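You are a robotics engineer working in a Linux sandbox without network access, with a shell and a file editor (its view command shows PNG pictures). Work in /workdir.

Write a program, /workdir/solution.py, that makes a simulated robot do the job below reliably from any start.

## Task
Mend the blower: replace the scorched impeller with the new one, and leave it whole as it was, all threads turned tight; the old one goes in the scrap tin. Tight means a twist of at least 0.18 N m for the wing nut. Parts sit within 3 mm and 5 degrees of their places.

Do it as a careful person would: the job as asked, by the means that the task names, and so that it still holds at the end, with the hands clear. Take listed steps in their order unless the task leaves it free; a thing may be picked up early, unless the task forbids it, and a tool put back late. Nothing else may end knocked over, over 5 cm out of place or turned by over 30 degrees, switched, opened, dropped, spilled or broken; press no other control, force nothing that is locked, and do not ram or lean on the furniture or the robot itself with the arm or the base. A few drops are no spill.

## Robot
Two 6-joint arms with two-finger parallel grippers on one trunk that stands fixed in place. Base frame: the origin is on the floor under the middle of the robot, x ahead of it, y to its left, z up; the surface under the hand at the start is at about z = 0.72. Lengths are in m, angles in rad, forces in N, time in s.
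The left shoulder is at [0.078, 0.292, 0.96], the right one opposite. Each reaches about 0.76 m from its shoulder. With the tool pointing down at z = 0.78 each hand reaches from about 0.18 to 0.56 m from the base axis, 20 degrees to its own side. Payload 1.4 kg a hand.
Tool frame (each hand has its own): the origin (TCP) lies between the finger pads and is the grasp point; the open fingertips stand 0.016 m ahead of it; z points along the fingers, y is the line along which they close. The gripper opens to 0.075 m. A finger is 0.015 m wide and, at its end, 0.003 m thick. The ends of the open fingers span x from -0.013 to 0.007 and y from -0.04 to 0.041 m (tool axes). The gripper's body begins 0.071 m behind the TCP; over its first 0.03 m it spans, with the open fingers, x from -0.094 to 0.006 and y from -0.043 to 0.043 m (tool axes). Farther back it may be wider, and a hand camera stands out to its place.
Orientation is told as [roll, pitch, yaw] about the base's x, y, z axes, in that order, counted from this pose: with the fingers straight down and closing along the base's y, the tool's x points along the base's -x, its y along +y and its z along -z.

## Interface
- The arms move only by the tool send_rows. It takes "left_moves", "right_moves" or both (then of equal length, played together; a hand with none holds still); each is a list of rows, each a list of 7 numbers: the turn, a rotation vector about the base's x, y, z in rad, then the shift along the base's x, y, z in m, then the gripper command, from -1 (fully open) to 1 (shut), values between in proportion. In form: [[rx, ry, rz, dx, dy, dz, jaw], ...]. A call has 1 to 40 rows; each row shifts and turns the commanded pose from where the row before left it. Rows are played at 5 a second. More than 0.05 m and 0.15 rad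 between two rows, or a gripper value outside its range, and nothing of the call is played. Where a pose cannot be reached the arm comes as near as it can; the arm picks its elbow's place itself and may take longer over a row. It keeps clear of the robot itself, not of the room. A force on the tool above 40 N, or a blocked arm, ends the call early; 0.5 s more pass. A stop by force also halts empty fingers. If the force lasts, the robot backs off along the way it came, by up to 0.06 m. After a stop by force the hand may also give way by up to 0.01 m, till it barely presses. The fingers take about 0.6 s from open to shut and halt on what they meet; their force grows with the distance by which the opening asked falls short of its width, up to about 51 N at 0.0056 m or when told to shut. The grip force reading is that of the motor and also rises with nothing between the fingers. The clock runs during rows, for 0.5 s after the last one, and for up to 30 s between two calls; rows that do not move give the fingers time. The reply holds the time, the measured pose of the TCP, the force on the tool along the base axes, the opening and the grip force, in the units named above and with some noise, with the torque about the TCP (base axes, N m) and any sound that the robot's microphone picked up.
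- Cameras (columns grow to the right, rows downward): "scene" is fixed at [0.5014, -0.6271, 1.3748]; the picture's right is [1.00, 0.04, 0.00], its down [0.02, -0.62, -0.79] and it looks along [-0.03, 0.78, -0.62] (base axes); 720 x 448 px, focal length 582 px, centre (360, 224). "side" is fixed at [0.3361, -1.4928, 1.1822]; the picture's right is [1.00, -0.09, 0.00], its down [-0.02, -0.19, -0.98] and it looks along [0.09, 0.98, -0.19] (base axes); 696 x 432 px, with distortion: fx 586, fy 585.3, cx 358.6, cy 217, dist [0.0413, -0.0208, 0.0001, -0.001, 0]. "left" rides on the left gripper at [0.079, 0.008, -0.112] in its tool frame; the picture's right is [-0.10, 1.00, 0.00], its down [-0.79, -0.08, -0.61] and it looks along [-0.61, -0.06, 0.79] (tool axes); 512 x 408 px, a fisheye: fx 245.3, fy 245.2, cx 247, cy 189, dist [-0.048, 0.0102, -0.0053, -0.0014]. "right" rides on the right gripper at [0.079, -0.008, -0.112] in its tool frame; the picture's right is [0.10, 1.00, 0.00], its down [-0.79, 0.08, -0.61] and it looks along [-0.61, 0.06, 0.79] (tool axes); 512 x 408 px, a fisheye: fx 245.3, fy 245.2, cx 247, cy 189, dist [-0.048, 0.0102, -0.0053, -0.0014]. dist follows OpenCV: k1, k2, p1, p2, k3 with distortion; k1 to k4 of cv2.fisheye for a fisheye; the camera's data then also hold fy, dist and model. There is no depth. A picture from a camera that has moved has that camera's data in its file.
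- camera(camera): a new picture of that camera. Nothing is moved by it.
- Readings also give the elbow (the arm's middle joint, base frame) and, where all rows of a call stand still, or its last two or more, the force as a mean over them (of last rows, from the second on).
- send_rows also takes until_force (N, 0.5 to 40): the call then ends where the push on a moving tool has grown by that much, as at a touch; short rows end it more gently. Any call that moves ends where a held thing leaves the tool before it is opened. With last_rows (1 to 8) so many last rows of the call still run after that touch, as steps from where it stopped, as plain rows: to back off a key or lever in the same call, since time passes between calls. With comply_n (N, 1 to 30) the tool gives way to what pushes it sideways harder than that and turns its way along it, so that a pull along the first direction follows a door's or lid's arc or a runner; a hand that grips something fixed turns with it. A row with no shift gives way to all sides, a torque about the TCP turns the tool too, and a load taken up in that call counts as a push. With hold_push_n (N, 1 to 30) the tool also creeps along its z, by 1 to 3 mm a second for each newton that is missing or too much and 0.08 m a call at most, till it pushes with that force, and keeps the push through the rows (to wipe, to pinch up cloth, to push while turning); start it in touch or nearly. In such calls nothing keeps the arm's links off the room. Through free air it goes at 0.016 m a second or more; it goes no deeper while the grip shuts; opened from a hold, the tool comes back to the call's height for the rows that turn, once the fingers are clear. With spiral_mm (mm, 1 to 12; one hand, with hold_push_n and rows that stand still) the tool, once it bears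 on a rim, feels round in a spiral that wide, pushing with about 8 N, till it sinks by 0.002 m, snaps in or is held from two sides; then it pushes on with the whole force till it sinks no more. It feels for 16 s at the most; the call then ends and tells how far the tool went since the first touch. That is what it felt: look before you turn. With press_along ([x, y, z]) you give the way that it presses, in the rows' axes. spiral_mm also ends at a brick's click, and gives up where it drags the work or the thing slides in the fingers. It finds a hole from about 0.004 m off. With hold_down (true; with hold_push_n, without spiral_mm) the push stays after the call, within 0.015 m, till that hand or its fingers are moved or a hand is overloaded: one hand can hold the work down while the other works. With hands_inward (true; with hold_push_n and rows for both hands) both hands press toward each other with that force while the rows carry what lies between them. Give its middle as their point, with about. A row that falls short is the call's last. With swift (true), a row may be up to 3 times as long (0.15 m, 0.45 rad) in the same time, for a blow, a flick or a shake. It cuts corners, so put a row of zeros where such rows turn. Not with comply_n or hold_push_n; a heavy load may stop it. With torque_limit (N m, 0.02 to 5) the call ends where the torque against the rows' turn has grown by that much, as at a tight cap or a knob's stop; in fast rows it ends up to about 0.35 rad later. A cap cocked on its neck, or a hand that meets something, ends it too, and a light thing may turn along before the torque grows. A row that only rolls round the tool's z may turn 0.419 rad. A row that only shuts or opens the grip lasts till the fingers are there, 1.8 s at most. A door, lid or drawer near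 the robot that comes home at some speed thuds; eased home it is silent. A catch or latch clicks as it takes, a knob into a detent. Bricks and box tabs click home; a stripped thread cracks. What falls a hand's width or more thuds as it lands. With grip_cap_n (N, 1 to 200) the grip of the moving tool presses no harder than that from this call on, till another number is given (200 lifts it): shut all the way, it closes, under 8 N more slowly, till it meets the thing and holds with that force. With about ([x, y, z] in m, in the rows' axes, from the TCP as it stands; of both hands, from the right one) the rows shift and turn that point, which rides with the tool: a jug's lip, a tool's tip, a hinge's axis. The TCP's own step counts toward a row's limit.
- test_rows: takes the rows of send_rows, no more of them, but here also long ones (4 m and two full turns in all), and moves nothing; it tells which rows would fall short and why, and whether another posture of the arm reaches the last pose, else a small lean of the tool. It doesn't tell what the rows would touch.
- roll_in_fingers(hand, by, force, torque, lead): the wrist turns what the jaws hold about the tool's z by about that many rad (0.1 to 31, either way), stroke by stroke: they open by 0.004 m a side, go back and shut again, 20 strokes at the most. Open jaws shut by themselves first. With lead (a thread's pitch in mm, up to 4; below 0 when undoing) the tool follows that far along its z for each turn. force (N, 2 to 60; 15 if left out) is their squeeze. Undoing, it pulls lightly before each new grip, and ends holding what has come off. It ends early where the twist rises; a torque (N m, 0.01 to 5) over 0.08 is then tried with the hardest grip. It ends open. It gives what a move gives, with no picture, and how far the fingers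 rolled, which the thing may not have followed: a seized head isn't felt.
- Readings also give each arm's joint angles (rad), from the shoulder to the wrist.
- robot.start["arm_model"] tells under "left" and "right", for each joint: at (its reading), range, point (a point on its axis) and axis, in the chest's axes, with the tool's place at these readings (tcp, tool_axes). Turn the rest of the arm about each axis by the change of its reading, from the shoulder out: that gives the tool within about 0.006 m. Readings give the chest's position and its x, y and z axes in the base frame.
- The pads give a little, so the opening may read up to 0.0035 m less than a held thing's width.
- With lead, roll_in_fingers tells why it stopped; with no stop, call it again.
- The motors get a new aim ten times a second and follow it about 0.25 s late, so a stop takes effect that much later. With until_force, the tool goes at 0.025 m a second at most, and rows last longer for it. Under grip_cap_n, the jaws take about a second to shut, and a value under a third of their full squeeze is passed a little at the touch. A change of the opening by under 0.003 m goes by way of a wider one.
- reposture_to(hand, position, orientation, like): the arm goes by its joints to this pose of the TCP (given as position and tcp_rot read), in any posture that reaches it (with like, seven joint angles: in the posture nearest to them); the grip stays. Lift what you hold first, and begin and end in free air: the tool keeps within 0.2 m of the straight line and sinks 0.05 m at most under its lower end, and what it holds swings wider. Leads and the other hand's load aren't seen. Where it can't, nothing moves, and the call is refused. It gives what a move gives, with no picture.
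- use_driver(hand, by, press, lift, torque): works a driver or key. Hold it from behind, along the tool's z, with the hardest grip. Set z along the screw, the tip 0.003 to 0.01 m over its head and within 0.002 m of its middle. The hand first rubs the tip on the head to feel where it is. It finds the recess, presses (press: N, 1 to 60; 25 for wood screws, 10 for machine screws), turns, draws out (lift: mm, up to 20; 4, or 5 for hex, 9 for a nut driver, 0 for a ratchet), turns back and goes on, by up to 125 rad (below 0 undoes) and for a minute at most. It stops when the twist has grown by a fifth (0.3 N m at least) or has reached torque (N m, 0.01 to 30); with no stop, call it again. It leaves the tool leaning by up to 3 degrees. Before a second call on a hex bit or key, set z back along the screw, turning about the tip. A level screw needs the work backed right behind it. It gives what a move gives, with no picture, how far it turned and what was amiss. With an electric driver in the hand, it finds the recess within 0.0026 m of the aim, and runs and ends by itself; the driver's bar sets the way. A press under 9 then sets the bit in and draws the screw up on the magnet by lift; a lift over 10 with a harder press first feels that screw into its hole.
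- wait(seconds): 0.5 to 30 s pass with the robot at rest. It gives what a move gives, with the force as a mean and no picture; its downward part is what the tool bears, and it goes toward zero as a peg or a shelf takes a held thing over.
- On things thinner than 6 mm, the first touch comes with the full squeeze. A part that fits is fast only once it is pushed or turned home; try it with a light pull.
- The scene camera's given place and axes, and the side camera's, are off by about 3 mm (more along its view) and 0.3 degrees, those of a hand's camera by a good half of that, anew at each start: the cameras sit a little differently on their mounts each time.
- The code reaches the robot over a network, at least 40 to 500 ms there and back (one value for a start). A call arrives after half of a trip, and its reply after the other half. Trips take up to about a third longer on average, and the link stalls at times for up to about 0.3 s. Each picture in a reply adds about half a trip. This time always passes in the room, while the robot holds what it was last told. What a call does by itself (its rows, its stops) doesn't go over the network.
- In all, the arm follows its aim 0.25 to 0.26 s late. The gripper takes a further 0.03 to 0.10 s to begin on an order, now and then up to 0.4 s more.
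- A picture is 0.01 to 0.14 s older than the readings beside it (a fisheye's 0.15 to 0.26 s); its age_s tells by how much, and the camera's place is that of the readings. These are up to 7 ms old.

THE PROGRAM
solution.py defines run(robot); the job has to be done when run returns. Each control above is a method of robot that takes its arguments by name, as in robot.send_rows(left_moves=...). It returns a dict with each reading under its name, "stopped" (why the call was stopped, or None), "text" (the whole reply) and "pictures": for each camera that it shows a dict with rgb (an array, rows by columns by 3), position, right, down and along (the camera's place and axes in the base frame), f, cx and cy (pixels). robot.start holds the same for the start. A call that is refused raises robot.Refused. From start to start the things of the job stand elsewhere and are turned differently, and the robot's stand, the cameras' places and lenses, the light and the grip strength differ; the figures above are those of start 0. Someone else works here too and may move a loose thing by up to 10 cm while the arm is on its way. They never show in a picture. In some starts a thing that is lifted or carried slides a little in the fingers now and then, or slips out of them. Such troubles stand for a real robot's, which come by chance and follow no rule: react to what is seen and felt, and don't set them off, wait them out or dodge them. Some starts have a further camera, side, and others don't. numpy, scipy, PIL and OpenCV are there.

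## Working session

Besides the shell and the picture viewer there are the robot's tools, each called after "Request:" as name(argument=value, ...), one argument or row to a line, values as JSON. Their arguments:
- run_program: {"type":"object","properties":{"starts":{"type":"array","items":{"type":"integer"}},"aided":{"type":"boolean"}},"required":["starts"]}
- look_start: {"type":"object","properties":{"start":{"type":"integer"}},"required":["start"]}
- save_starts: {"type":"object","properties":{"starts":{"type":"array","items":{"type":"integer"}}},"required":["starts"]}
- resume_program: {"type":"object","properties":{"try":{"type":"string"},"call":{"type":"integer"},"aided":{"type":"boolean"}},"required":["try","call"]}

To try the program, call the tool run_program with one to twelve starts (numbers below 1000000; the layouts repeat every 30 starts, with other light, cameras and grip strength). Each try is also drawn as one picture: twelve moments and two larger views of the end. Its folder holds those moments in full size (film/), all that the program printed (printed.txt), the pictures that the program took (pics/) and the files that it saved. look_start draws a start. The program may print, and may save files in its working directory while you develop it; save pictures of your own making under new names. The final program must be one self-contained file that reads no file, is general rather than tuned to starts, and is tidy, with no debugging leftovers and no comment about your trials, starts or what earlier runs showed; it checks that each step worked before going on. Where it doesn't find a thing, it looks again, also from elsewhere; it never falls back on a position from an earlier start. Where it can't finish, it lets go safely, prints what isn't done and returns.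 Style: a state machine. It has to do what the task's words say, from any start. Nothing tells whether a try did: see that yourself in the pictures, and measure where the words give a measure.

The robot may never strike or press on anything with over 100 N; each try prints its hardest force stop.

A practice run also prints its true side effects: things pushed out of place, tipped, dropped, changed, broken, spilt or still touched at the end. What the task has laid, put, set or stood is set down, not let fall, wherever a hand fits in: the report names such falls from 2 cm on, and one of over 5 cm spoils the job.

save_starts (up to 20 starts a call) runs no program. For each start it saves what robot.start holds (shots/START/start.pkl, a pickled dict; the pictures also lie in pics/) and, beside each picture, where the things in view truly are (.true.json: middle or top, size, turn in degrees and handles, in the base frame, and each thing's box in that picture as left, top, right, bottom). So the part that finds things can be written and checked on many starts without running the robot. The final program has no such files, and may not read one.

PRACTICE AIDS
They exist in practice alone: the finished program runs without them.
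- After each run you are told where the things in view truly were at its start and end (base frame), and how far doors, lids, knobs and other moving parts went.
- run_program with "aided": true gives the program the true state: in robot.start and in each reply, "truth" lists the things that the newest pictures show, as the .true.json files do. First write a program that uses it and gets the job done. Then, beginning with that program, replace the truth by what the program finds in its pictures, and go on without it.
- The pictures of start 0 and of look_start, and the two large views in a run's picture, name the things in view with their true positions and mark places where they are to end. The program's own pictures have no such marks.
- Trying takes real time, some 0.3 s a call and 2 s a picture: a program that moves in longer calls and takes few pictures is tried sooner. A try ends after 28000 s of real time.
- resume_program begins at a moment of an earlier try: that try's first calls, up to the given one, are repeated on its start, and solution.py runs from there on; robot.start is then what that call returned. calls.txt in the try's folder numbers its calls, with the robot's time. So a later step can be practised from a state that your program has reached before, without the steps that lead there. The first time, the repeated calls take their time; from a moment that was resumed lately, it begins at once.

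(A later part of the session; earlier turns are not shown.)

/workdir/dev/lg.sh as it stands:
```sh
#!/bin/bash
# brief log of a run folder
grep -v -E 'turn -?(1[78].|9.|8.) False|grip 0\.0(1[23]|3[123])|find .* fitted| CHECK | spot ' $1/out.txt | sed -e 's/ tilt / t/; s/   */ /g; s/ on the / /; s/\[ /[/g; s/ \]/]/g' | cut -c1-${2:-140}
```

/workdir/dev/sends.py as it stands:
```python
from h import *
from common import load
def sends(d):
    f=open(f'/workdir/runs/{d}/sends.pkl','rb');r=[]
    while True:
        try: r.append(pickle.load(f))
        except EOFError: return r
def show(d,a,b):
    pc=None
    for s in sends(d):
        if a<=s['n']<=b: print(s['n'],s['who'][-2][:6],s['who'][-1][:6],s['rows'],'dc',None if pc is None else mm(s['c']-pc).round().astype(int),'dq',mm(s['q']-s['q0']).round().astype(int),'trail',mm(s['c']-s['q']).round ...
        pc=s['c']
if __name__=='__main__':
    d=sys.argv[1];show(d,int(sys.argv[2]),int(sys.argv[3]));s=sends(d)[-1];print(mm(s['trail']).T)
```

```bash
cd /workdir && cat src/f_eyes.py dev/w.py dev/mock.py; cat dev/tr.sh dev/seg.sh; nproc
```

```text
# ---------------------------------------------------------------- keeping track of the things

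class Eyes:
    """Finds and follows the things with the working hand's camera."""

    def __init__(self, arm):
        self.arm, self.calibration = arm, arm.calibration
        self.blower, self.tin, self.table = make_blower(), make_tin(), None
        self.nuts, self.guard, self.cover = [make_nut(1), make_nut(-1)], make_guard(), make_cover()
        self.old = make_impeller('scorched impeller', 'brown', 'any', None)
        self.new = make_impeller('new impeller', 'orange', 'orange', 0.018)
        self.new.state, self.new.pose = 'loose', None
        self.parts = [self.cover, self.guard, *self.nuts, self.old, self.new]
        self.aside = -0.17

    def held(self):
        return next((part for part in self.parts if part.state == 'held'), None)

    def where(self, thing):
        """A thing's pose in the base frame."""
        if thing.state == 'fitted':
            return self.blower.pose @ thing.pose
        return self.arm.camera() @ thing.pose if thing.state == 'held' else thing.pose

    def set_height(self, part, height):
        """Moves a part along the line of sight to the height at which it was felt."""
        pose, camera = self.where(part), self.arm.camera()
        ray = (pose - camera)[:3, 3]
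        pose = shift(*ray * (height - pose[2, 3]) / ray[2]) @ pose
        part.pose = inv(camera) @ pose if part.state == 'held' else pose

    def look(self):
        """A picture; a part in the hand is measured in it and then masked."""
        picture, part = self.arm.look(), self.held()
        if part and part not in self.nuts:
            self.follow(picture, part)
        for shape in part.shapes if part else ():
            picture.hide(carry(part.pose, shape.corners))
        return picture

    def follow(self, picture, part):
        """Measures a part in the hand; its distance from the camera is left alone unless it has slid."""
        fitter, spread = EdgeFit(picture, part.shapes), doubt(0.03, 0.04, 0.002, 0.002)
        ray = inv(part.pose)[:3, 3] / norm(part.pose[:3, 3])
        spread[3:, 3:] -= np.outer(ray, ray) * 0.999 * 0.002 ** 2
        fit = fitter.fit(part.pose, spread, 0)
        if fit.good < 0.5 * fit.seen or norm((fit.pose - part.pose)[:3, 3]) > 0.003:
            slid = fitter.fit(part.pose, doubt(0.1, 0.05, 0.005, 0.005), 24)
            fit = slid if slid.good > 1.15 * fit.good else fit
        if fit.good > max(20, 0.3 * fit.seen):
            part.pose = fit.pose

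    def see_blower(self, picture=None, reach=30):
        """Corrects the arm's calibration by a view of the blower; returns whether it was seen."""
        picture = picture or self.look()
        shapes = self.blower.shapes + [Placed(part.pose, shape, mute=part is not self.cover)
                                       for part in self.parts if part.state == 'fitted' for shape in part.shapes]
        seen = self.calibration.observe(EdgeFit(picture, shapes), reach)
        picture.pose, self.blower.pose = self.arm.camera(), self.calibration.blower
        return seen

    def hover(self, point, height, roll=0.0, lean=0.2):
        pose = hand_at([*point[:2], TABLE + height], self.arm.bearing(point) + roll, lean)
        return self.arm.nearest(shift(*-0.02 * towards(self.arm.bearing(point))) @ pose)

    def sweep(self, radius=0.25, roll=0.0):
        """Pictures of the whole table from above, from other places than the last time."""
        pictures = []
        for bearing in np.radians([-25, -45, -5, 15, 40, 65]) + self.aside:
            point = self.arm.base + radius * towards(bearing) + (TABLE + 0.25 + 0.1 * radius) * UP
            self.arm.travel(hand_at(point, bearing + roll, 0 if roll else 0.28 - 0.12 * bearing), point[2] - 0.01)
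            pictures.append(self.look())
            if self.blower.pose is not None and abs(self.arm.bearing(self.blower.pose[:3, 3]) - bearing) < 0.6:
                self.see_blower(pictures[-1])
        self.aside = 0 if self.aside else -0.17
        return pictures

    def confirm(self, picture, thing, pose):
        """A thing's pose by its edges, from a rough one, and the share of them that bears it out."""
        spread = doubt(0.01, 0.1, 0.01, 0.001) if thing is self.tin else doubt(0.08, 0.1, 0.005, 0.004)
        starts = [pose, pose @ flat(0, 0, 0, np.pi / 2)] if thing is self.tin else [pose]
        fitter = EdgeFit(picture, thing.shapes)
        fit = max((fitter.fit(inv(picture.pose) @ start, spread, 10, 0.05) for start in starts), key=lambda f: f.good)
        return fit.good / fit.seen * (fit.good > 15), picture.pose @ fit.pose

    def sightings(self, picture, thing, middle, reach):
        """Poses of a thing near a middle that its colour and its edges bear out, as (score, pose)."""
        found = []
        for score, pose in search(picture, thing, middle, reach):
            if thing in self.nuts:
                others = [other for other in self.parts if other is not thing and other.state == 'loose']
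                if score > 0.6 and all(other.pose is None or other.distance(other.pose, pose[:3, 3]) > 0.004
                                       for other in others):
                    found.append((score, pose))
            elif score > 0.4:
                borne, pose = self.confirm(picture, thing, pose)
                if borne > 0.33:
                    found.append((score * borne, pose))
        return sorted(found, key=lambda match: -match[0])

    def candidates(self, pictures, thing, farthest, level=0.0):
        """Where the thing may stand, anywhere on the table, the likeliest first."""
        middles = level_grid([0.45, 0.2, TABLE + level], 0.44, 0.22).reshape(-1, 3)
        middles = middles[(np.linalg.norm((middles - self.arm.base)[:, :2], axis=1) < farthest) & (middles[:, 0] > 0.1)]
        found = []
        for picture, middle in product(pictures, middles):
            if picture.from_above(level_grid(middle, 0.1, 0.05))[1].any():
                found += self.sightings(picture, thing, middle, 0.12)
        poses = [pose for _, pose in sorted(found, key=lambda match: -match[0])
                 if apart(pose, shift(*self.arm.base)) < farthest]
        return [pose for i, pose in enumerate(poses) if all(apart(pose, other) > 0.05 for other in poses[:i])]

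    def find_blower(self):
        """Finds the blower and calibrates the arm by views of it from several sides."""
        before, self.blower.pose = self.blower.pose, None
        for pose in self.candidates(self.sweep(), self.blower, 0.66)[:3]:
            pose = pose if before is None else self.blower.same_way(pose, before)
            self.calibration.place_blower(flat(*pose[:2, 3], TABLE, heading(pose)), 0.015, 0.1)
            seen = 0
            for view in ((0.2, 0, 0.1), (0.16, 0, 0.3), (0.13, -1.3, 0.2), (0.13, 1.3, 0.2), (0.12, 0, 0)):
                self.arm.travel(self.hover(self.calibration.blower[:3, 3], *view), TABLE + (0.12 if seen else 0.26))
                seen += self.see_blower(reach=60 if seen < 2 else 30)
                if not seen:
                    break
            if seen >= 3:
                return
        self.blower.pose = before
        raise Trouble('the blower was not found')

    def find(self, thing):
        """Measures a thing from where the hand is; returns how far it is from where it was taken to be."""
        before, picture = self.where(thing), self.look()
        if thing.state == 'fitted':
            self.see_blower(picture)
            return apart(self.where(thing), before)
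        middle = [*before[:2, 3], TABLE] if thing is self.tin else before[:3, 3]
        for reach in (0.02, 0.13):
            for _, pose in self.sightings(picture, thing, np.array(middle), reach):
                thing.pose = thing.same_way(pose, before)
                return apart(thing.pose, before)
        raise Trouble(f'the {thing.name} is not where it was')

    def survey(self):
        """Maps the table, and finds the tin and the loose parts that are still needed."""
        pictures = self.sweep()
        for roll in (-1.3, 1.3):
            self.arm.travel(self.hover(self.blower.pose[:3, 3], 0.24, roll, 0.1), TABLE + 0.24)
            pictures.append(self.look())
            self.see_blower(pictures[-1])
        self.table = Table(pictures, self.blower)
        for thing, farthest in ((self.tin, 0.88), (self.new, 0.7)):
            if thing.state == 'loose':
                thing.pose = next(iter(self.candidates(pictures, thing, farthest)), None)
                if thing.pose is None:
                    raise Trouble(f'the {thing.name} was not found')
        for part in self.parts:
            part.spot = None
        for part in (self.cover, self.guard, *self.nuts):
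            if part.state == 'fitted':
                self.spot_for(part)

    def spot_for(self, part):
        """The place on the table that is kept for a part."""
        if part.spot is None:
            others = [other for other in self.parts if other is not part]
            taken = [(other, other.pose) for other in others if other.state == 'loose']
            taken += [(other, other.spot) for other in others if other.spot is not None]
            part.spot = self.table.spot_for(part, self.arm.base, taken + [(self.blower, self.blower.pose)])
        return part.spot
# dev wrapper: logging, checkpoints, resume
from h import *
import h,traceback,functools
G={'n':0,'truth':[],'job':None}
def out(*a): print(f"[{G['n']} {G['job'].link.readings['time_s']:.0f}]",*a)
def tr(name): return [t for t in G['truth'] if t['name']==name]
NAMES={'fan cover':'blue fan cover','new impeller':'impeller'}
def wrapm(cls,name,after):
    f=getattr(cls,name)
    @functools.wraps(f)
    def g(self,*a,**k):
        r=f(self,*a,**k)
        try: after(self,r,*a,**k)
        except Exception: traceback.print_exc(file=sys.stdout)
        return r
    setattr(cls,name,g)
def called(link,r,name,**k):
    G['n']+=1
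    if 'truth' in r and name=='camera': G['truth']=r['truth']
    x=[l for l in r['text'].split('\n') if l.strip() and not l.startswith(('left_','right_','chest','time','left joints','right joints'))]
    if name!='camera' and (x or r['stopped']): out('   >',[y[:110] for y in x] or r['stopped'],'M',r['left_moment'],'w',r['left_width'])
    if 'grip_cap_n' in k: out('   grip',r['left_width'],r['left_grip_force'],'miss',mm(G['job'].arm.miss()),'tipB',tipB())
    if name=='camera':
        p=r['pictures']['left'];G['last']=({a:b for a,b in p.items() if a!='rgb'},np.asarray(p['rgb']))
def tipB():
    j=G['job']
    return mm(carry(inv(j.arm.calibration.blower)@j.arm.pose(),TIP))
def trueB():
    if 'B' not in G:
        t=tr('blue fan cover')
        if not t: return None
        G['B']=flat(*t[0]['centre'][:2],.72,rad(t[0]['yaw']))
    j=G['job'];B=G['B']
    return B if np.cos(heading(B)-heading(j.arm.calibration.blower))>0 else B@flat(0,0,0,np.pi)
def versus(part):
    j=G['job'];B=trueB();ts=tr(NAMES.get(part.name,part.name))
    if B is None or not ts or part.pose is None: return ''
    E=inv(j.arm.calibration.blower)@j.eyes.where(part);Ts=[(inv(B)@tpose(t),t) for t in ts];T,t=min(Ts,key=lambda x:apart(x[0],E))
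    return f"true {mm(T[:3,3])} yaw {np.degrees(heading(T)):.0f} tilt {t.get('tilt')} err {mm((E-T)[:3,3])} {np.degrees(wrap(heading(E)-heading(T),part.period)):.0f}deg slant {np.degrees(slant(E)):.1f}"
def looked(e,p):
    part=e.held();meta,rgb=G['last'];d=os.path.join('looks');os.makedirs(d,exist_ok=True)
    pickle.dump(dict(meta=meta,png=cv2.imencode('.png',rgb)[1],gains=e.arm.link.gains,pose=p.pose,tool=e.arm.pose(),seat=e.calibration.seat,width=e.arm.read('width'),B=e.calibration.blower,truth=G['truth'],parts=[(x.name,x.state,x.pose) for x in e.parts+[e.tin]]),open(f"{d}/{G['n']}.pkl",'wb'))
    if part: L=e.calibration.seat@part.pose;out('   held',part.name,'grip pt',mm(carry(L,part.grip.height*UP)),'ytilt',np.degrees(L[1,2]).round(1),versus(part))
wrapm(Link,'call',called);wrapm(Eyes,'look',looked)
wrapm(Eyes,'find',lambda e,r,t:out('   find',t.name,t.state,mm(r),versus(t)))
wrapm(Arm,'descend',lambda a,r,*x:out('   met',None if r is None else mm(r),'miss',mm(a.miss()),'F',a.read('contact_force')))
wrapm(Spanner,'comes_free',lambda s,r:out('   free',r))
wrapm(Spanner,'turn',lambda s,r,nut,angle,*a,**k:out('   turn',round(np.degrees(angle)),r,'z',mm(nut.pose[2,3]) if nut.state=='fitted' else '','Mz',s.arm.read('moment')[2],'miss',mm(s.arm.miss()),'w',s.arm.read('width'),'trim',mm(s.trim)))
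wrapm(Eyes,'survey',lambda e,r:[out('   spot',p.name,mm(p.spot[:2,3]),round(np.degrees(heading(p.spot)))) for p in e.parts if p.spot is not None])
_obs=Calibration.observe
def observe(c,fitter,reach):
    j=G['job'];t0=tipB();f=fitter.fit
    def spy(e,sp,*a,**k):
        fitter.res=f(e,sp,*a,**k);r=log6(inv(e)@fitter.res.pose);fitter.chi=r@np.linalg.solve(sp,r);return fitter.res
    fitter.fit=spy;ok=_obs(c,fitter,reach);d=tipB()-t0
    if not ok or abs(d).max()>2 or fitter.chi>25: out('   see',ok,int(fitter.res.good),fitter.res.seen,'chi',round(fitter.chi),'tip',tipB(),'corr',d.round(1))
    return ok
Calibration.observe=observe
_feel=Calibration.feel
def feel(c,*a): t0=tipB();_feel(c,*a);out('   feel corr',(tipB()-t0).round(1),'seat',mm(c.state[c.SEAT]))
Calibration.feel=feel
Link.__getstate__=lambda s:{k:v for k,v in s.__dict__.items() if k!='robot'}
def play(robot,resume=None,until=None,prepare=None):
    sys.stdout=open('out.txt','w',1)
    if resume:
        job,g=pickle.load(open(resume,'rb'));G.update(g);job.link.robot=robot
        if 'left_position' in robot.start: job.link.readings=robot.start
    else: job=Job(robot)
    G['job']=job
    if prepare: prepare(job)
    try:
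        while job.state:
            s=job.state.__name__;out(s.upper(),*((job.steps[0][0].name,job.steps[0][1]) if job.steps else ()),len(job.steps))
            os.makedirs('ck',exist_ok=True);pickle.dump((job,{k:v for k,v in G.items() if k in('n','B','truth')}),open(f"ck/{G['n']}.pkl",'wb'))
            if until and until(job): break
            job.advance()
    except Exception: traceback.print_exc(file=sys.stdout)
    out('END cpu',round(time.process_time()))
_send=Arm.send
def send(a,rows,**o):
    q0=a.joints();c=a.commanded.copy();goal=a.goal.copy();way=a.way.copy();tr_=a.trail.copy()
    try: return _send(a,rows,**o)
    finally:
        if a.hand=='left':
            with open('sends.pkl','ab') as f: pickle.dump(dict(n=G['n'],who=[x.name for x in traceback.extract_stack()[-5:-1]],rows=len(rows),q0=q0,c=c,q=a.joints(),goal=goal,pose=a.pose(),way=way,trail=tr_,F=a.read('contact_force'),M=a.read('moment'),w=a.read('width'),g=a.read('grip_force')),f)
Arm.send=send
# kinematic dry run
from ov import *
from common import load
import traceback
class Scene:
    def __init__(s,c,gains): s.c=c;s.rgb=np.float32(c['rgb'])[...,:3];s.rgb=s.rgb*colour_gains(s.rgb)
    def from_above(s,g):
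        c=s.c;q=(g-np.array(c['position']))@np.array([c['right'],c['down'],c['along']]).T;at=q[...,:2]/np.maximum(q[...,2:],1e-3)*c['f']+[c['cx'],c['cy']]
        return sample(s.rgb,at),sample(np.ones(s.rgb.shape[:2],np.float32),at)>.99
class Rob:
    class Refused(Exception): pass
    def __init__(s,start): s.start=start
def dry(i,verbose=False):
    s,th=load(i);job=Job(Rob(s));arm,eyes,hand,sp=job.arm,job.eyes,job.hand,job.spanner
    S=dict(q=arm.joints(),w=.075,path=[],rows=0);arm.trail*=0
    B=tpose(th['blue fan cover']);B[2,3]=TABLE;LF=flat(*th['leaflet']['centre'][:2],TABLE,rad(th['leaflet']['yaw'])) if 'leaflet' in th else None
    arm.joints=lambda:S['q'];arm.read=lambda n:{'width':S['w'],'moment':[0,0,.6]}[n]
    def follow(steps,learn=False,**o):
        if 'torque_limit' in o and job.steps[0][0].pose[2,3]<.0765: return True
        for st in steps:
            S['rows']+=1
            if np.ndim(st):
                q=arm.aim_at(st);S['jump']=max(S.get('jump',0),abs(q-S['q'])[:3].max());S['q']=q;arm.goal=st;h=eyes.held();S['path'].append((st,h and eyes.where(h),h,job.state.__name__,len(job.steps)))
            else: S['w']=st if st>0 else job.steps[0][0].grip.width
    arm.follow=follow;arm.settle=lambda g,*a:follow([g]);arm.descend=lambda g,*a:(arm.go(above(g,-.002),g),setattr(job.link,'heard','snap'),0.0)[2]
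    eyes.look=lambda:None;eyes.find=lambda t:0.0;arm.calibration.feel=lambda *a:None
    def see(*a,**k): eyes.blower.pose=B;return True
    eyes.see_blower=see
    imp=th.get('impeller');T={eyes.blower:B,eyes.tin:tpose(th['scrap tin']),eyes.new:tpose(imp) if imp else flat(.3,.35,TABLE,0)}
    eyes.candidates=lambda p,t,*a:[T[t]]
    def cf():
        return sp.arm.pose()[2,3]>0 and job.steps[0][1]=='on the table'
    sp.comes_free=cf
    pics=[Scene(s['pictures']['scene'],1)]+[Picture(s['pictures'][k],colour_gains(np.float32(s['pictures'][k]['rgb']))) for k in('left','right')]
    init=Table.__init__;foot=Table.leaflet_foot
    Table.__init__=lambda t,p,b:init(t,pics,b)
    if LF is not None: Table.leaflet_foot=lambda t,b:LF
    job.state=job.calibrate;msg=''
    import builtins;pr=builtins.print;builtins.print=lambda *a,**k:None
    try:
        while job.state: job.state=job.state()
    except Trouble as e: msg=f'{job.state.__name__} {len(job.steps)} {e} '+' '.join(x.name for x in traceback.extract_tb(e.__traceback__)[1:])
    finally: Table.__init__=init;Table.leaflet_foot=foot;builtins.print=pr
    t=eyes.table;r=[]
    if t:
        beam=Thing('b',[Box(-.033,.033,.12,.43,'x')],'',1);bp=shift(.04,0,.823)
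        for th_,pose in((t.leaflet,t.leaflet.pose),(beam,bp)):
            r.append(min((th_.distance(pose,carry(p,HAND)).min(),st,n) for p,hp,h,st,n in S['path']))
            r.append(min([(th_.distance(pose,carry(hp,h.corners)).min(),st,n) for p,hp,h,st,n in S['path'] if h] or [(9,'',0)]))
    print(i,S['rows'],round(S['jump'],2),[(int(a*1e3),b[:4],c) for a,b,c in r],[tuple((p.spot[:2,3]*100).round().astype(int).tolist()) for p in eyes.parts if p.spot is not None],msg)
if __name__=='__main__':
    for i in (map(int,sys.argv[1:]) if len(sys.argv)>1 else range(30)): dry(i)
#!/bin/bash
cd /workdir/runs; for d in $1_*; do echo "== $d $(tail -1 $d/out.txt)"; awk '/TAKE|DELIVER|CHECK [a-z]|SURVEY|CALIB/{s=$0} /^Trouble|^Not done/{print "   " s " :: " $0} /Traceback|Error/{print}' $d/out.txt | sed -e 's/ on the / /; s/Trouble: //; s/the left arm was stopped: //' | cut -c1-130; done
#!/bin/bash
# seg.sh run from to [width]
./lg.sh /workdir/runs/$1 ${4:-140} | awk -v a=$2 -v b=$3 '/^\[/{n=substr($1,2)+0} n>=a&&n<=b'
2
```

```bash
cd /workdir/dev && cat t15.py sub.py h.py ov.py; cat lg.sh; ls ../runs | tail -30; df -h /workdir | tail -1
```

```text
from sends import *
import re
ch=Chain(load(0)[0],'left');D=[]
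for d in sorted(glob.glob('../runs/021_*')):
    d=os.path.basename(d)
    stops=[int(m[1]) for m in (re.match(r"\[(\d+) .*> \['(?:stopped in row \d+ \(left hand\): )?(the \w+|left hand out)",l) for l in open(f'../runs/{d}/out.txt')) if m]
    X=[]
    for s in sends(d):
        if s['n'] in stops: X.append(None);continue
        free=s['who'][-2]=='go' and s['who'][-3] in('travel','lift','set_down','grip','pick','fit','start','recover')
        if not free: continue
        T,J=ch.jacobian(s['q']);C=ch.pose(s['c'])
        X.append(dict(J=J,ld=ch.loads(s['q']),way=s['way'],t=s['c']-s['q'],mv=abs(s['q']-s['q0']),miss=(s['pose']-s['goal'])[:3,3],learn=s['who'][-3]=='travel',who=s['who'][-3]))
    D.append((d,X))
def run(loadk,pb,qo,qd,R,alllearn,thr=.02,show=False):
    E=[];O=[]
    for d,X in D:
        x=np.r_[np.zeros(6),[0,0,0,0,0,0],[4,12,6,5,4,5]]/1e3;P0=np.r_[[.005]*3,[.002]*3];P=np.diag(np.r_[P0,[pb]*6,[.002,.003,.002,.002,.002,.002]]**2)
        for s in X:
            if s is None: P[:6,:6]+=np.diag((P0*2)**2);continue
            sc=np.ones(6);sc[1]=1-loadk+loadk*s['ld'][1]/10
            H=np.hstack([np.linalg.inv(s['J']),np.eye(6),np.diag(s['way']*sc)]);r=s['t']-H@x
            if s['mv'][1]>.02: E.append(s['J'][3:]@r);O.append(s['miss'])
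            m=s['mv']>thr
            if (s['learn'] or alllearn) and m.any():
                P+=np.diag(np.r_[[qo*3]*3,[qo]*3,[qd]*6,[qd/2]*6]**2);h=H[m];S=h@P@h.T+np.diag(np.array(R)[m]**2)/1e6;K=P@h.T@np.linalg.inv(S)
                x=x+K@np.clip(r[m],-2.5*np.sqrt(np.diag(S)),2.5*np.sqrt(np.diag(S)));P=P-K@h@P
        if show: print(d,mm(x))
    f=lambda E:(mm(np.sqrt((np.array(E)**2).mean(0))),mm(np.percentile(np.linalg.norm(E,axis=1),[50,90,99])))
    print(loadk,pb,qo,qd,alllearn,thr,'new',*f(E),'old',*f(O))
R=[3,4,6,5,4,4]
run(0,.002,1e-4,3e-4,R,0)
run(.6,.002,1e-4,3e-4,R,0)
run(.6,0,1e-4,0,R,0)
run(.6,0,3e-4,0,R,0)
run(.6,0,3e-4,0,R,1)
run(.8,0,3e-4,0,R,1)
run(.6,0,6e-4,0,R,1)
run(.6,0,3e-4,0,R,1,.01)
run(.6,.002,3e-4,3e-4,R,1,show=True)
def sub(p,*pairs):
    p='/workdir/'+p;s=open(p).read()
    for a,b in pairs:
        assert s.count(a)==1,(p,a,s.count(a));s=s.replace(a,b)
    open(p,'w').write(s)
import sys,pickle,os,time,glob
src=''.join(open(f).read() for f in sorted(glob.glob('/workdir/src/[a-y]_*.py')))
_f=f'/tmp/built.py'
exec(compile(src,_f,'exec'))
try: open(_f,'w').write(src)
except Exception: pass
np.set_printoptions(suppress=True,linewidth=220,precision=4)
rad=np.radians
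def mm(v): return (np.asarray(v)*1e3).round(1)
def tpose(t):
    if 'top' in t: return flat(*t['top'][:2],.72,rad(t['yaw']))
    return flat(*t['centre'][:2],t['foot_top_z'][0],rad(t['yaw']))
from h import *
def overlay(p,T,shapes,z=3,box=None,cols=None):
    """p picture, T pose of shapes in camera axes"""
    f=EdgeFit(p,shapes);pts,at,nr,cs=f.edges(T)
    if box is None:
        c=(at.min(0)+at.max(0))/2;h=max(40,(at.max(0)-at.min(0)).max()/2+12);box=(c[0]-h,c[1]-h,2*h)
    x0,y0,s=box;k=z/s
    M=np.array([[k,0,(-x0+.5)*k-.5],[0,k,(-y0+.5)*k-.5]]);im=cv2.warpAffine(np.clip(p.rgb*(.6+.4*p.mask[...,None]),0,255).astype(np.uint8),M,(z,z),flags=cv2.INTER_CUBIC)
    for a in at: cv2.circle(im,tuple(int(v) for v in np.round(M@[*a,1])),1,(0,255,0),-1)
    return im
def sheet(ims,cols,out):
    while len(ims)%cols: ims=ims+[ims[0]*0]
    cv2.imwrite(out,np.vstack([np.hstack(ims[i:i+cols]) for i in range(0,len(ims),cols)])[...,::-1])
def plane(p,T,z,reach,size):
    g=level_grid([0,0,z],reach,2*reach/(size-1));rgb,seen=p.from_above(carry(T,g.reshape(-1,3)).reshape(g.shape));return np.clip(rgb,0,255).astype(np.uint8)[::-1,::-1].copy()
def lookpic(f):
    L=pickle.load(open(f,'rb'));p=Picture(dict(L['meta'],rgb=cv2.imdecode(L['png'],1)),L['gains']);p.hide_gripper(L['seat'],L['width']);p.pose=L['pose'];return p,L
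def looks(d,lo=0,hi=1e9): return [n for n in sorted(int(os.path.basename(f)[:-4]) for f in glob.glob(d+'/looks/*.pkl')) if lo<=n<=hi]
def blower_view(f,size=500,box=None):
    p,L=lookpic(f);parts={'fan cover':make_cover(),'finger guard':make_guard(),'wing nut':make_nut(1),'scorched impeller':make_impeller('o','brown','any',None),'new impeller':make_impeller('o','orange','orange',None)};sh=make_blower().shapes
    for n,st,T in L['parts']:
        if st=='fitted': sh=sh+[Placed(T,s,mute=n!='fan cover') for s in parts[n].shapes]
        if st=='held':
            for s in parts[n].shapes: p.hide(carry(T,s.corners))
    return overlay(p,inv(L['tool']@L['seat'])@L['B'],sh,size,box)
#!/bin/bash
# brief log of a run folder
grep -v -E 'turn -?(1[78].|9.|8.) False|grip 0\.0(1[23]|3[123])|find .* fitted| CHECK | spot ' $1/out.txt | sed -e 's/ tilt / t/; s/   */ /g; s/ on the / /; s/\[ /[/g; s/ \]/]/g' | cut -c1-${2:-140}
017_start8
017_start9
018_start0
018_start6
018_start8
019_start3
019_start6
019_start8
020_start12
020_start13
020_start14
020_start15
020_start16
020_start17
020_start18
020_start19
020_start20
020_start21
021_start13
021_start14
021_start16
021_start21
021_start22
021_start23
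021_start24
021_start25
021_start26
021_start27
021_start28
021_start29
/dev/vda        252G  5.5G   76G   7% /
```

```bash
cd /workdir/dev && cp -r ../src /tmp/src_ctx5 && cat t9.py; for s in 14 25 16; do echo == $s; grep -E "met |held|Trouble|TAKE|DELIVER|left the" ../runs/021_start$s/out.txt | sed -e 's/ tilt / t/; s/   */ /g; s/ on the / /; s/\[ /[/g; s/ \]/]/g; s/miss.*F.*//' | cut -c1-150 | head -42; done
```

```text
import re,glob,numpy as np
for d in sorted(glob.glob('/workdir/runs/021_*')):
    print(d[-7:]);seq=[]
    def flush():
        global seq
        if seq and 'nut' not in seq[0][1]:
            g=np.array([s[2] for s in seq]);print('  ',seq[0][0],seq[0][1][:8],len(seq),g[0],'maxchg',np.round(g[abs(g-g[0]).argmax(0),[0,1,2]]-g[0],1),'tilt',''.join(str(s[3])+' ' for s in seq[:6]),'slant',[s[4] for s in seq[:4]])
        seq=[]
    for l in open(d+'/out.txt'):
        m=re.match(r'\[(\d+) .*held (.*) grip pt \[(.*?)\].* tilt (\S+) .*slant (\S+)',l)
        if m: seq.append((m[1],m[2],[float(x) for x in m[3].split()],m[4],float(m[5])))
        elif 'TAKE' in l: flush()
    flush()
== 14
[30 53] met 3.7 
[48 82] TAKE wing nut table 10
[201 326] held wing nut grip pt [0.2 -0. 17.5] ytilt -0.2 true [-72.1 -4.5 111.] yaw -117 t1 err [-0.2 3.1 -3.1] 21deg slant 0.1
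[201 326] DELIVER wing nut table 10
[203 333] held wing nut grip pt [0.2 -0. 17.5] ytilt -0.2 true [193.3 16.6 39.] yaw 93 t2 err [1.3 2. -0.4] 22deg slant 0.5
[208 341] met -0.4 
[212 345] TAKE wing nut table 9
[344 557] held wing nut grip pt [-1.9 -0. 18.5] ytilt 0.2 true [70.8 -1.2 112.] yaw -121 t1 err [1. 2. -0.4] 24deg slant 0.3
[344 557] DELIVER wing nut table 9
[346 562] held wing nut grip pt [-1.9 -0. 18.5] ytilt 0.2 true [82.8 -167.6 39.] yaw 174 t1 err [4.5 3.5 -0.] 24deg slant 0.4
[351 570] met 0.4 
[355 575] TAKE finger guard table 8
[367 593] met 0.2 
[377 604] held finger guard grip pt [1.3 1. 14.4] ytilt 0.2 true [1.3 -0.6 115.] yaw -180 t0 err [-0.6 1.1 2.1] 0deg slant 0.9
[377 604] DELIVER finger guard table 8
[379 611] held finger guard grip pt [3.9 0.9 15.9] ytilt 0.1 true [338.8 -489.3 28.] yaw -3 t2 err [9.3 6.8 7.6] 1deg slant 2.0
[383 618] met 6.2 
[387 622] TAKE fan cover table 7
[397 640] met 0.2 
[403 647] held fan cover grip pt [1.6 0.1 16.] ytilt -0.8 true [2.2 -0.3 108.] yaw -180 t1 err [0.6 1.1 2.8] 0deg slant 1.1
[403 647] DELIVER fan cover table 7
[405 653] held fan cover grip pt [1.7 0.3 16.1] ytilt -0.6 true [237.1 -338.3 32.] yaw -34 t2 err [7.9 6.9 4.9] 1deg slant 0.6
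[409 660] met 4.5 
[413 664] TAKE scorched impeller in the tin 6
[429 686] held scorched impeller grip pt [1.4 0.8 17.1] ytilt 1.1 true [0. 0. 90.] yaw -180 t0 err [-0.8 0.4 0.6] 1deg slant 1.3
[429 686] DELIVER scorched impeller in the tin 6
[431 692] held scorched impeller grip pt [1.6 0.7 17.3] ytilt 0.4 true [-228.2 58.3 53.] yaw 79 t33 err [-12.5 0.4 13.6] 2deg slant 31.4
Trouble: the scrap tin is not where it was.
[434 699] held scorched impeller grip pt [1.6 1.3 17.6] ytilt 2.0 true [1.3 173.9 38.] yaw 150 t2 err [-2.4 1.9 0.2] 2deg slant 1.9
[439 708] met 2.5 
[442 712] TAKE scorched impeller in the tin 6
[458 730] held scorched impeller grip pt [-0.8 1.2 17.3] ytilt 1.9 true [1. 171.7 39.] yaw 149 t1 err [-2.7 1.8 0.9] 2deg slant 3.4
[458 730] DELIVER scorched impeller in the tin 6
[460 736] held scorched impeller grip pt [-0.8 0.9 17.4] ytilt 1.2 true [-229.1 58. 52.] yaw 78 t34 err [-12.2 0.4 14.] 2deg slant 31.6
[467 748] met -2.4 
[471 752] TAKE new impeller blower 5
[486 779] met -1.0 
[493 787] held new impeller grip pt [1.3 0.7 16.5] ytilt -0.1 true [279.8 -214. 55.] yaw -162 t0 err [5.5 5. 0.8] 0deg slant 0.8
[493 787] DELIVER new impeller blower 5
[495 793] held new impeller grip pt [1.3 0.6 16.5] ytilt -0.2 true [-1.6 -1.6 102.] yaw 90 t1 err [-0. 1.9 1.1] 0deg slant 0.0
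[497 795] held new impeller grip pt [1.2 0.7 16.4] ytilt 0.0 true [-0.6 -1.3 76.] yaw 89 t1 err [-0.8 1. 1.6] 1deg slant 0.4
[502 804] met 1.0 
== 25
[30 51] met 2.4 
[48 78] TAKE wing nut table 10
[215 320] held wing nut grip pt [0.4 0. 16.7] ytilt -0.4 true [-71.7 -3.9 109.] yaw -127 t1 err [1.5 3.1 -4.2] 21deg slant 0.6
[215 320] DELIVER wing nut table 10
[217 325] held wing nut grip pt [0.4 0. 16.7] ytilt -0.4 true [-81.7 -164.9 47.] yaw 160 t2 err [3. -1.1 -5.9] 22deg slant 0.5
[224 335] met -4.7 
[228 339] TAKE wing nut table 9
[367 542] held wing nut grip pt [0.1 0. 17.6] ytilt -0.1 true [72.1 -1.2 105.] yaw -136 t1 err [0.8 0.6 0.7] 24deg slant 0.4
[367 542] DELIVER wing nut table 9
[369 549] held wing nut grip pt [0.1 0. 17.6] ytilt -0.1 true [194.4 -35.8 37.] yaw 81 t0 err [0.8 3.6 0.4] 25deg slant 0.7
[374 556] met -0.4 
[378 560] TAKE finger guard table 8
[389 575] met -0.2 
[398 584] held finger guard grip pt [-0.6 0.3 15.5] ytilt 0.3 true [1.2 -0.7 111.] yaw -180 t1 err [0.4 -0.5 2.4] -0deg slant 5.0
[398 584] DELIVER finger guard table 8
[400 589] held finger guard grip pt [-0.3 0.4 15.6] ytilt 0.1 true [25.2 -204. 35.] yaw -81 t4 err [4. -1.6 1.6] 0deg slant 1.6
[405 597] met -0.3 
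[409 601] TAKE fan cover table 7
[420 617] met -0.4 
[425 623] held fan cover grip pt [1.4 -0.4 13.8] ytilt -0.5 true [4.7 -1.8 103.] yaw -180 t1 err [0.8 0.7 4.] 0deg slant 1.4
[425 623] DELIVER fan cover table 7
[428 631] held fan cover grip pt [3. -2.1 14.7] ytilt -0.7 true [295.6 -468.7 27.] yaw -16 t3 err [8.8 3.4 9.2] 1deg slant 1.4
[431 636] met 6.5 
[435 640] TAKE scorched impeller in the tin 6
[453 663] held scorched impeller grip pt [-0.8 0.5 13.2] ytilt 1.5 true [1.2 -0.7 86.] yaw -180 t1 err [0.2 0.4 1.1] 0deg slant 1.8
[453 663] DELIVER scorched impeller in the tin 6
[455 668] held scorched impeller grip pt [-0.8 0.4 13.4] ytilt 1.0 true [-273.5 -15. 60.] yaw 79 t42 err [-10.7 -1.2 15.8] 1deg slant 40.2
[463 680] met -5.0 
[467 684] TAKE new impeller blower 5
[479 702] met -3.9 
[489 713] held new impeller grip pt [-2.5 0.2 16.6] ytilt -0.1 true [168.3 -129.6 44.] yaw 156 t14 err [-1.4 -0.2 8.3] -1deg slant 12.1
[489 713] DELIVER new impeller blower 5
[491 718] held new impeller grip pt [-2.6 0.2 17.1] ytilt -0.1 true [1. 0.3 102.] yaw -135 t2 err [-0.7 1. 0.3] 0deg slant 1.6
[493 719] held new impeller grip pt [-2.8 0.3 17.2] ytilt -0.6 true [-0.3 1. 78.] yaw -135 t0 err [-1.7 0.3 0.1] 0deg slant 0.3
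[501 729] met 15.3 
[504 732] held new impeller grip pt [-1.9 0.1 18.1] ytilt 0.2 true [3.8 1.1 71.] yaw -137 t1 err [-1.3 0.5 1.1] 0deg slant 0.9
[514 745] met -0.8 
[519 750] TAKE fan cover blower 4
[533 769] met 1.2 
[540 776] held fan cover grip pt [-2.6 0.4 16.2] ytilt -2.2 true [298.9 -465.6 37.] yaw -17 t1 err [10. 1.7 5.3] -0deg slant 2.3
[540 776] DELIVER fan cover blower 4
[543 784] held fan cover grip pt [-2.7 0.2 16.2] ytilt -2.3 true [3.4 -1.1 108.] yaw -179 t1 err [0.5 0.9 1.5] -1deg slant 1.0
== 16
[30 53] met 0.8 
[48 84] TAKE wing nut table 10
[354 516] held wing nut grip pt [3. 0. 16.7] ytilt 0.1 true [-70.3 -1.5 109.] yaw -153 t1 err [0.1 2.3 -2.1] 22deg slant 1.0
[354 516] DELIVER wing nut table 10
[356 522] held wing nut grip pt [3. 0. 16.7] ytilt 0.1 true [216.3 42.3 41.] yaw 109 t0 err [2.9 1.2 -2.] 22deg slant 0.3
[361 530] met -0.7 
[365 534] TAKE wing nut table 9
[501 754] held wing nut grip pt [-1.2 0. 17.6] ytilt 0.7 true [71.6 -0. 109.] yaw -107 t2 err [1.5 0.2 -0.1] 23deg slant 0.6
[501 754] DELIVER wing nut table 9
[503 760] held wing nut grip pt [-1.2 0. 17.6] ytilt 0.7 true [205.4 -22.9 38.] yaw 145 t1 err [2.6 3. -0.3] 24deg slant 0.2
[508 769] met 0.7 
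[512 773] TAKE finger guard table 8
[522 790] met 0.5 
[530 800] held finger guard grip pt [2.3 0.1 18.6] ytilt 0.8 true [0.8 0.7 112.] yaw -180 t1 err [0.1 -0.8 1.1] -0deg slant 0.4
[530 800] DELIVER finger guard table 8
[532 806] held finger guard grip pt [2.4 -0. 18.6] ytilt 0.4 true [453.1 -403.8 38.] yaw -180 t0 err [9.2 7.1 0.9] 0deg slant 0.7
[536 813] met 2.3 
[540 817] TAKE fan cover table 7
[548 831] met 0.3 
[556 841] held fan cover grip pt [3. -0.2 18.7] ytilt 0.3 true [1.4 -0.1 107.] yaw -180 t1 err [-0.3 0.7 1.4] -0deg slant 0.7
[556 841] DELIVER fan cover table 7
[557 843] > ['stopped in row 9 (left hand): the held thing left the tool; the commanded pose is now the measured one'] M [0.06, -0.03, -0.05] w 0.0
Trouble: the left arm was stopped: stopped in row 9 (left hand): the held thing left the tool; the commanded pose is now the measured one.
[565 857] TAKE fan cover table 7
[579 877] met -0.4 
[585 884] held fan cover grip pt [2. 0.2 15.7] ytilt 0.3 true [100.9 -97.8 40.] yaw -166 t5 err [4.1 1.5 7.8] -0deg slant 5.0
[585 884] DELIVER fan cover table 7
[587 890] held fan cover grip pt [2. 0. 15.6] ytilt 0.1 true [395.3 -276.4 34.] yaw 170 t1 err [6.8 3.9 2.3] -0deg slant 0.6
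[591 897] met 0.7 
[595 901] TAKE scorched impeller in the tin 6
[611 924] held scorched impeller grip pt [1.4 0.2 16.6] ytilt 1.6 true [0. 0. 89.] yaw -180 t0 err [-1. -0.3 0.9] 1deg slant 2.0
[611 924] DELIVER scorched impeller in the tin 6
[613 929] held scorched impeller grip pt [1.5 0.2 16.9] ytilt 1.4 true [-217.9 -106. 49.] yaw 101 t39 err [-9.5 -6.4 15.8] 2deg slant 36.9
[616 934] met 24.6 
Trouble: the scorched impeller did not come to rest in the tin.
[620 947] held scorched impeller grip pt [1.5 0.3 17.] ytilt 1.6 true [613.3 -403.7 37.] yaw -70 t2 err [10.4 6.4 3.] 1deg slant 0.5
[626 957] met 3.5 
[629 961] TAKE scorched impeller in the tin 6
[648 983] held scorched impeller grip pt [-0.2 0.6 16.8] ytilt 1.0 true [614.8 -402.4 42.] yaw -70 t1 err [8.7 6.7 3.4] 1deg slant 1.4
[648 983] DELIVER scorched impeller in the tin 6
[651 994] held scorched impeller grip pt [-0.6 0.5 17.] ytilt 1.0 true [-213.1 -108.4 58.] yaw 101 t39 err [-10.3 -3.3 15.8] 2deg slant 37.1
[659 1008] met -0.4 
```

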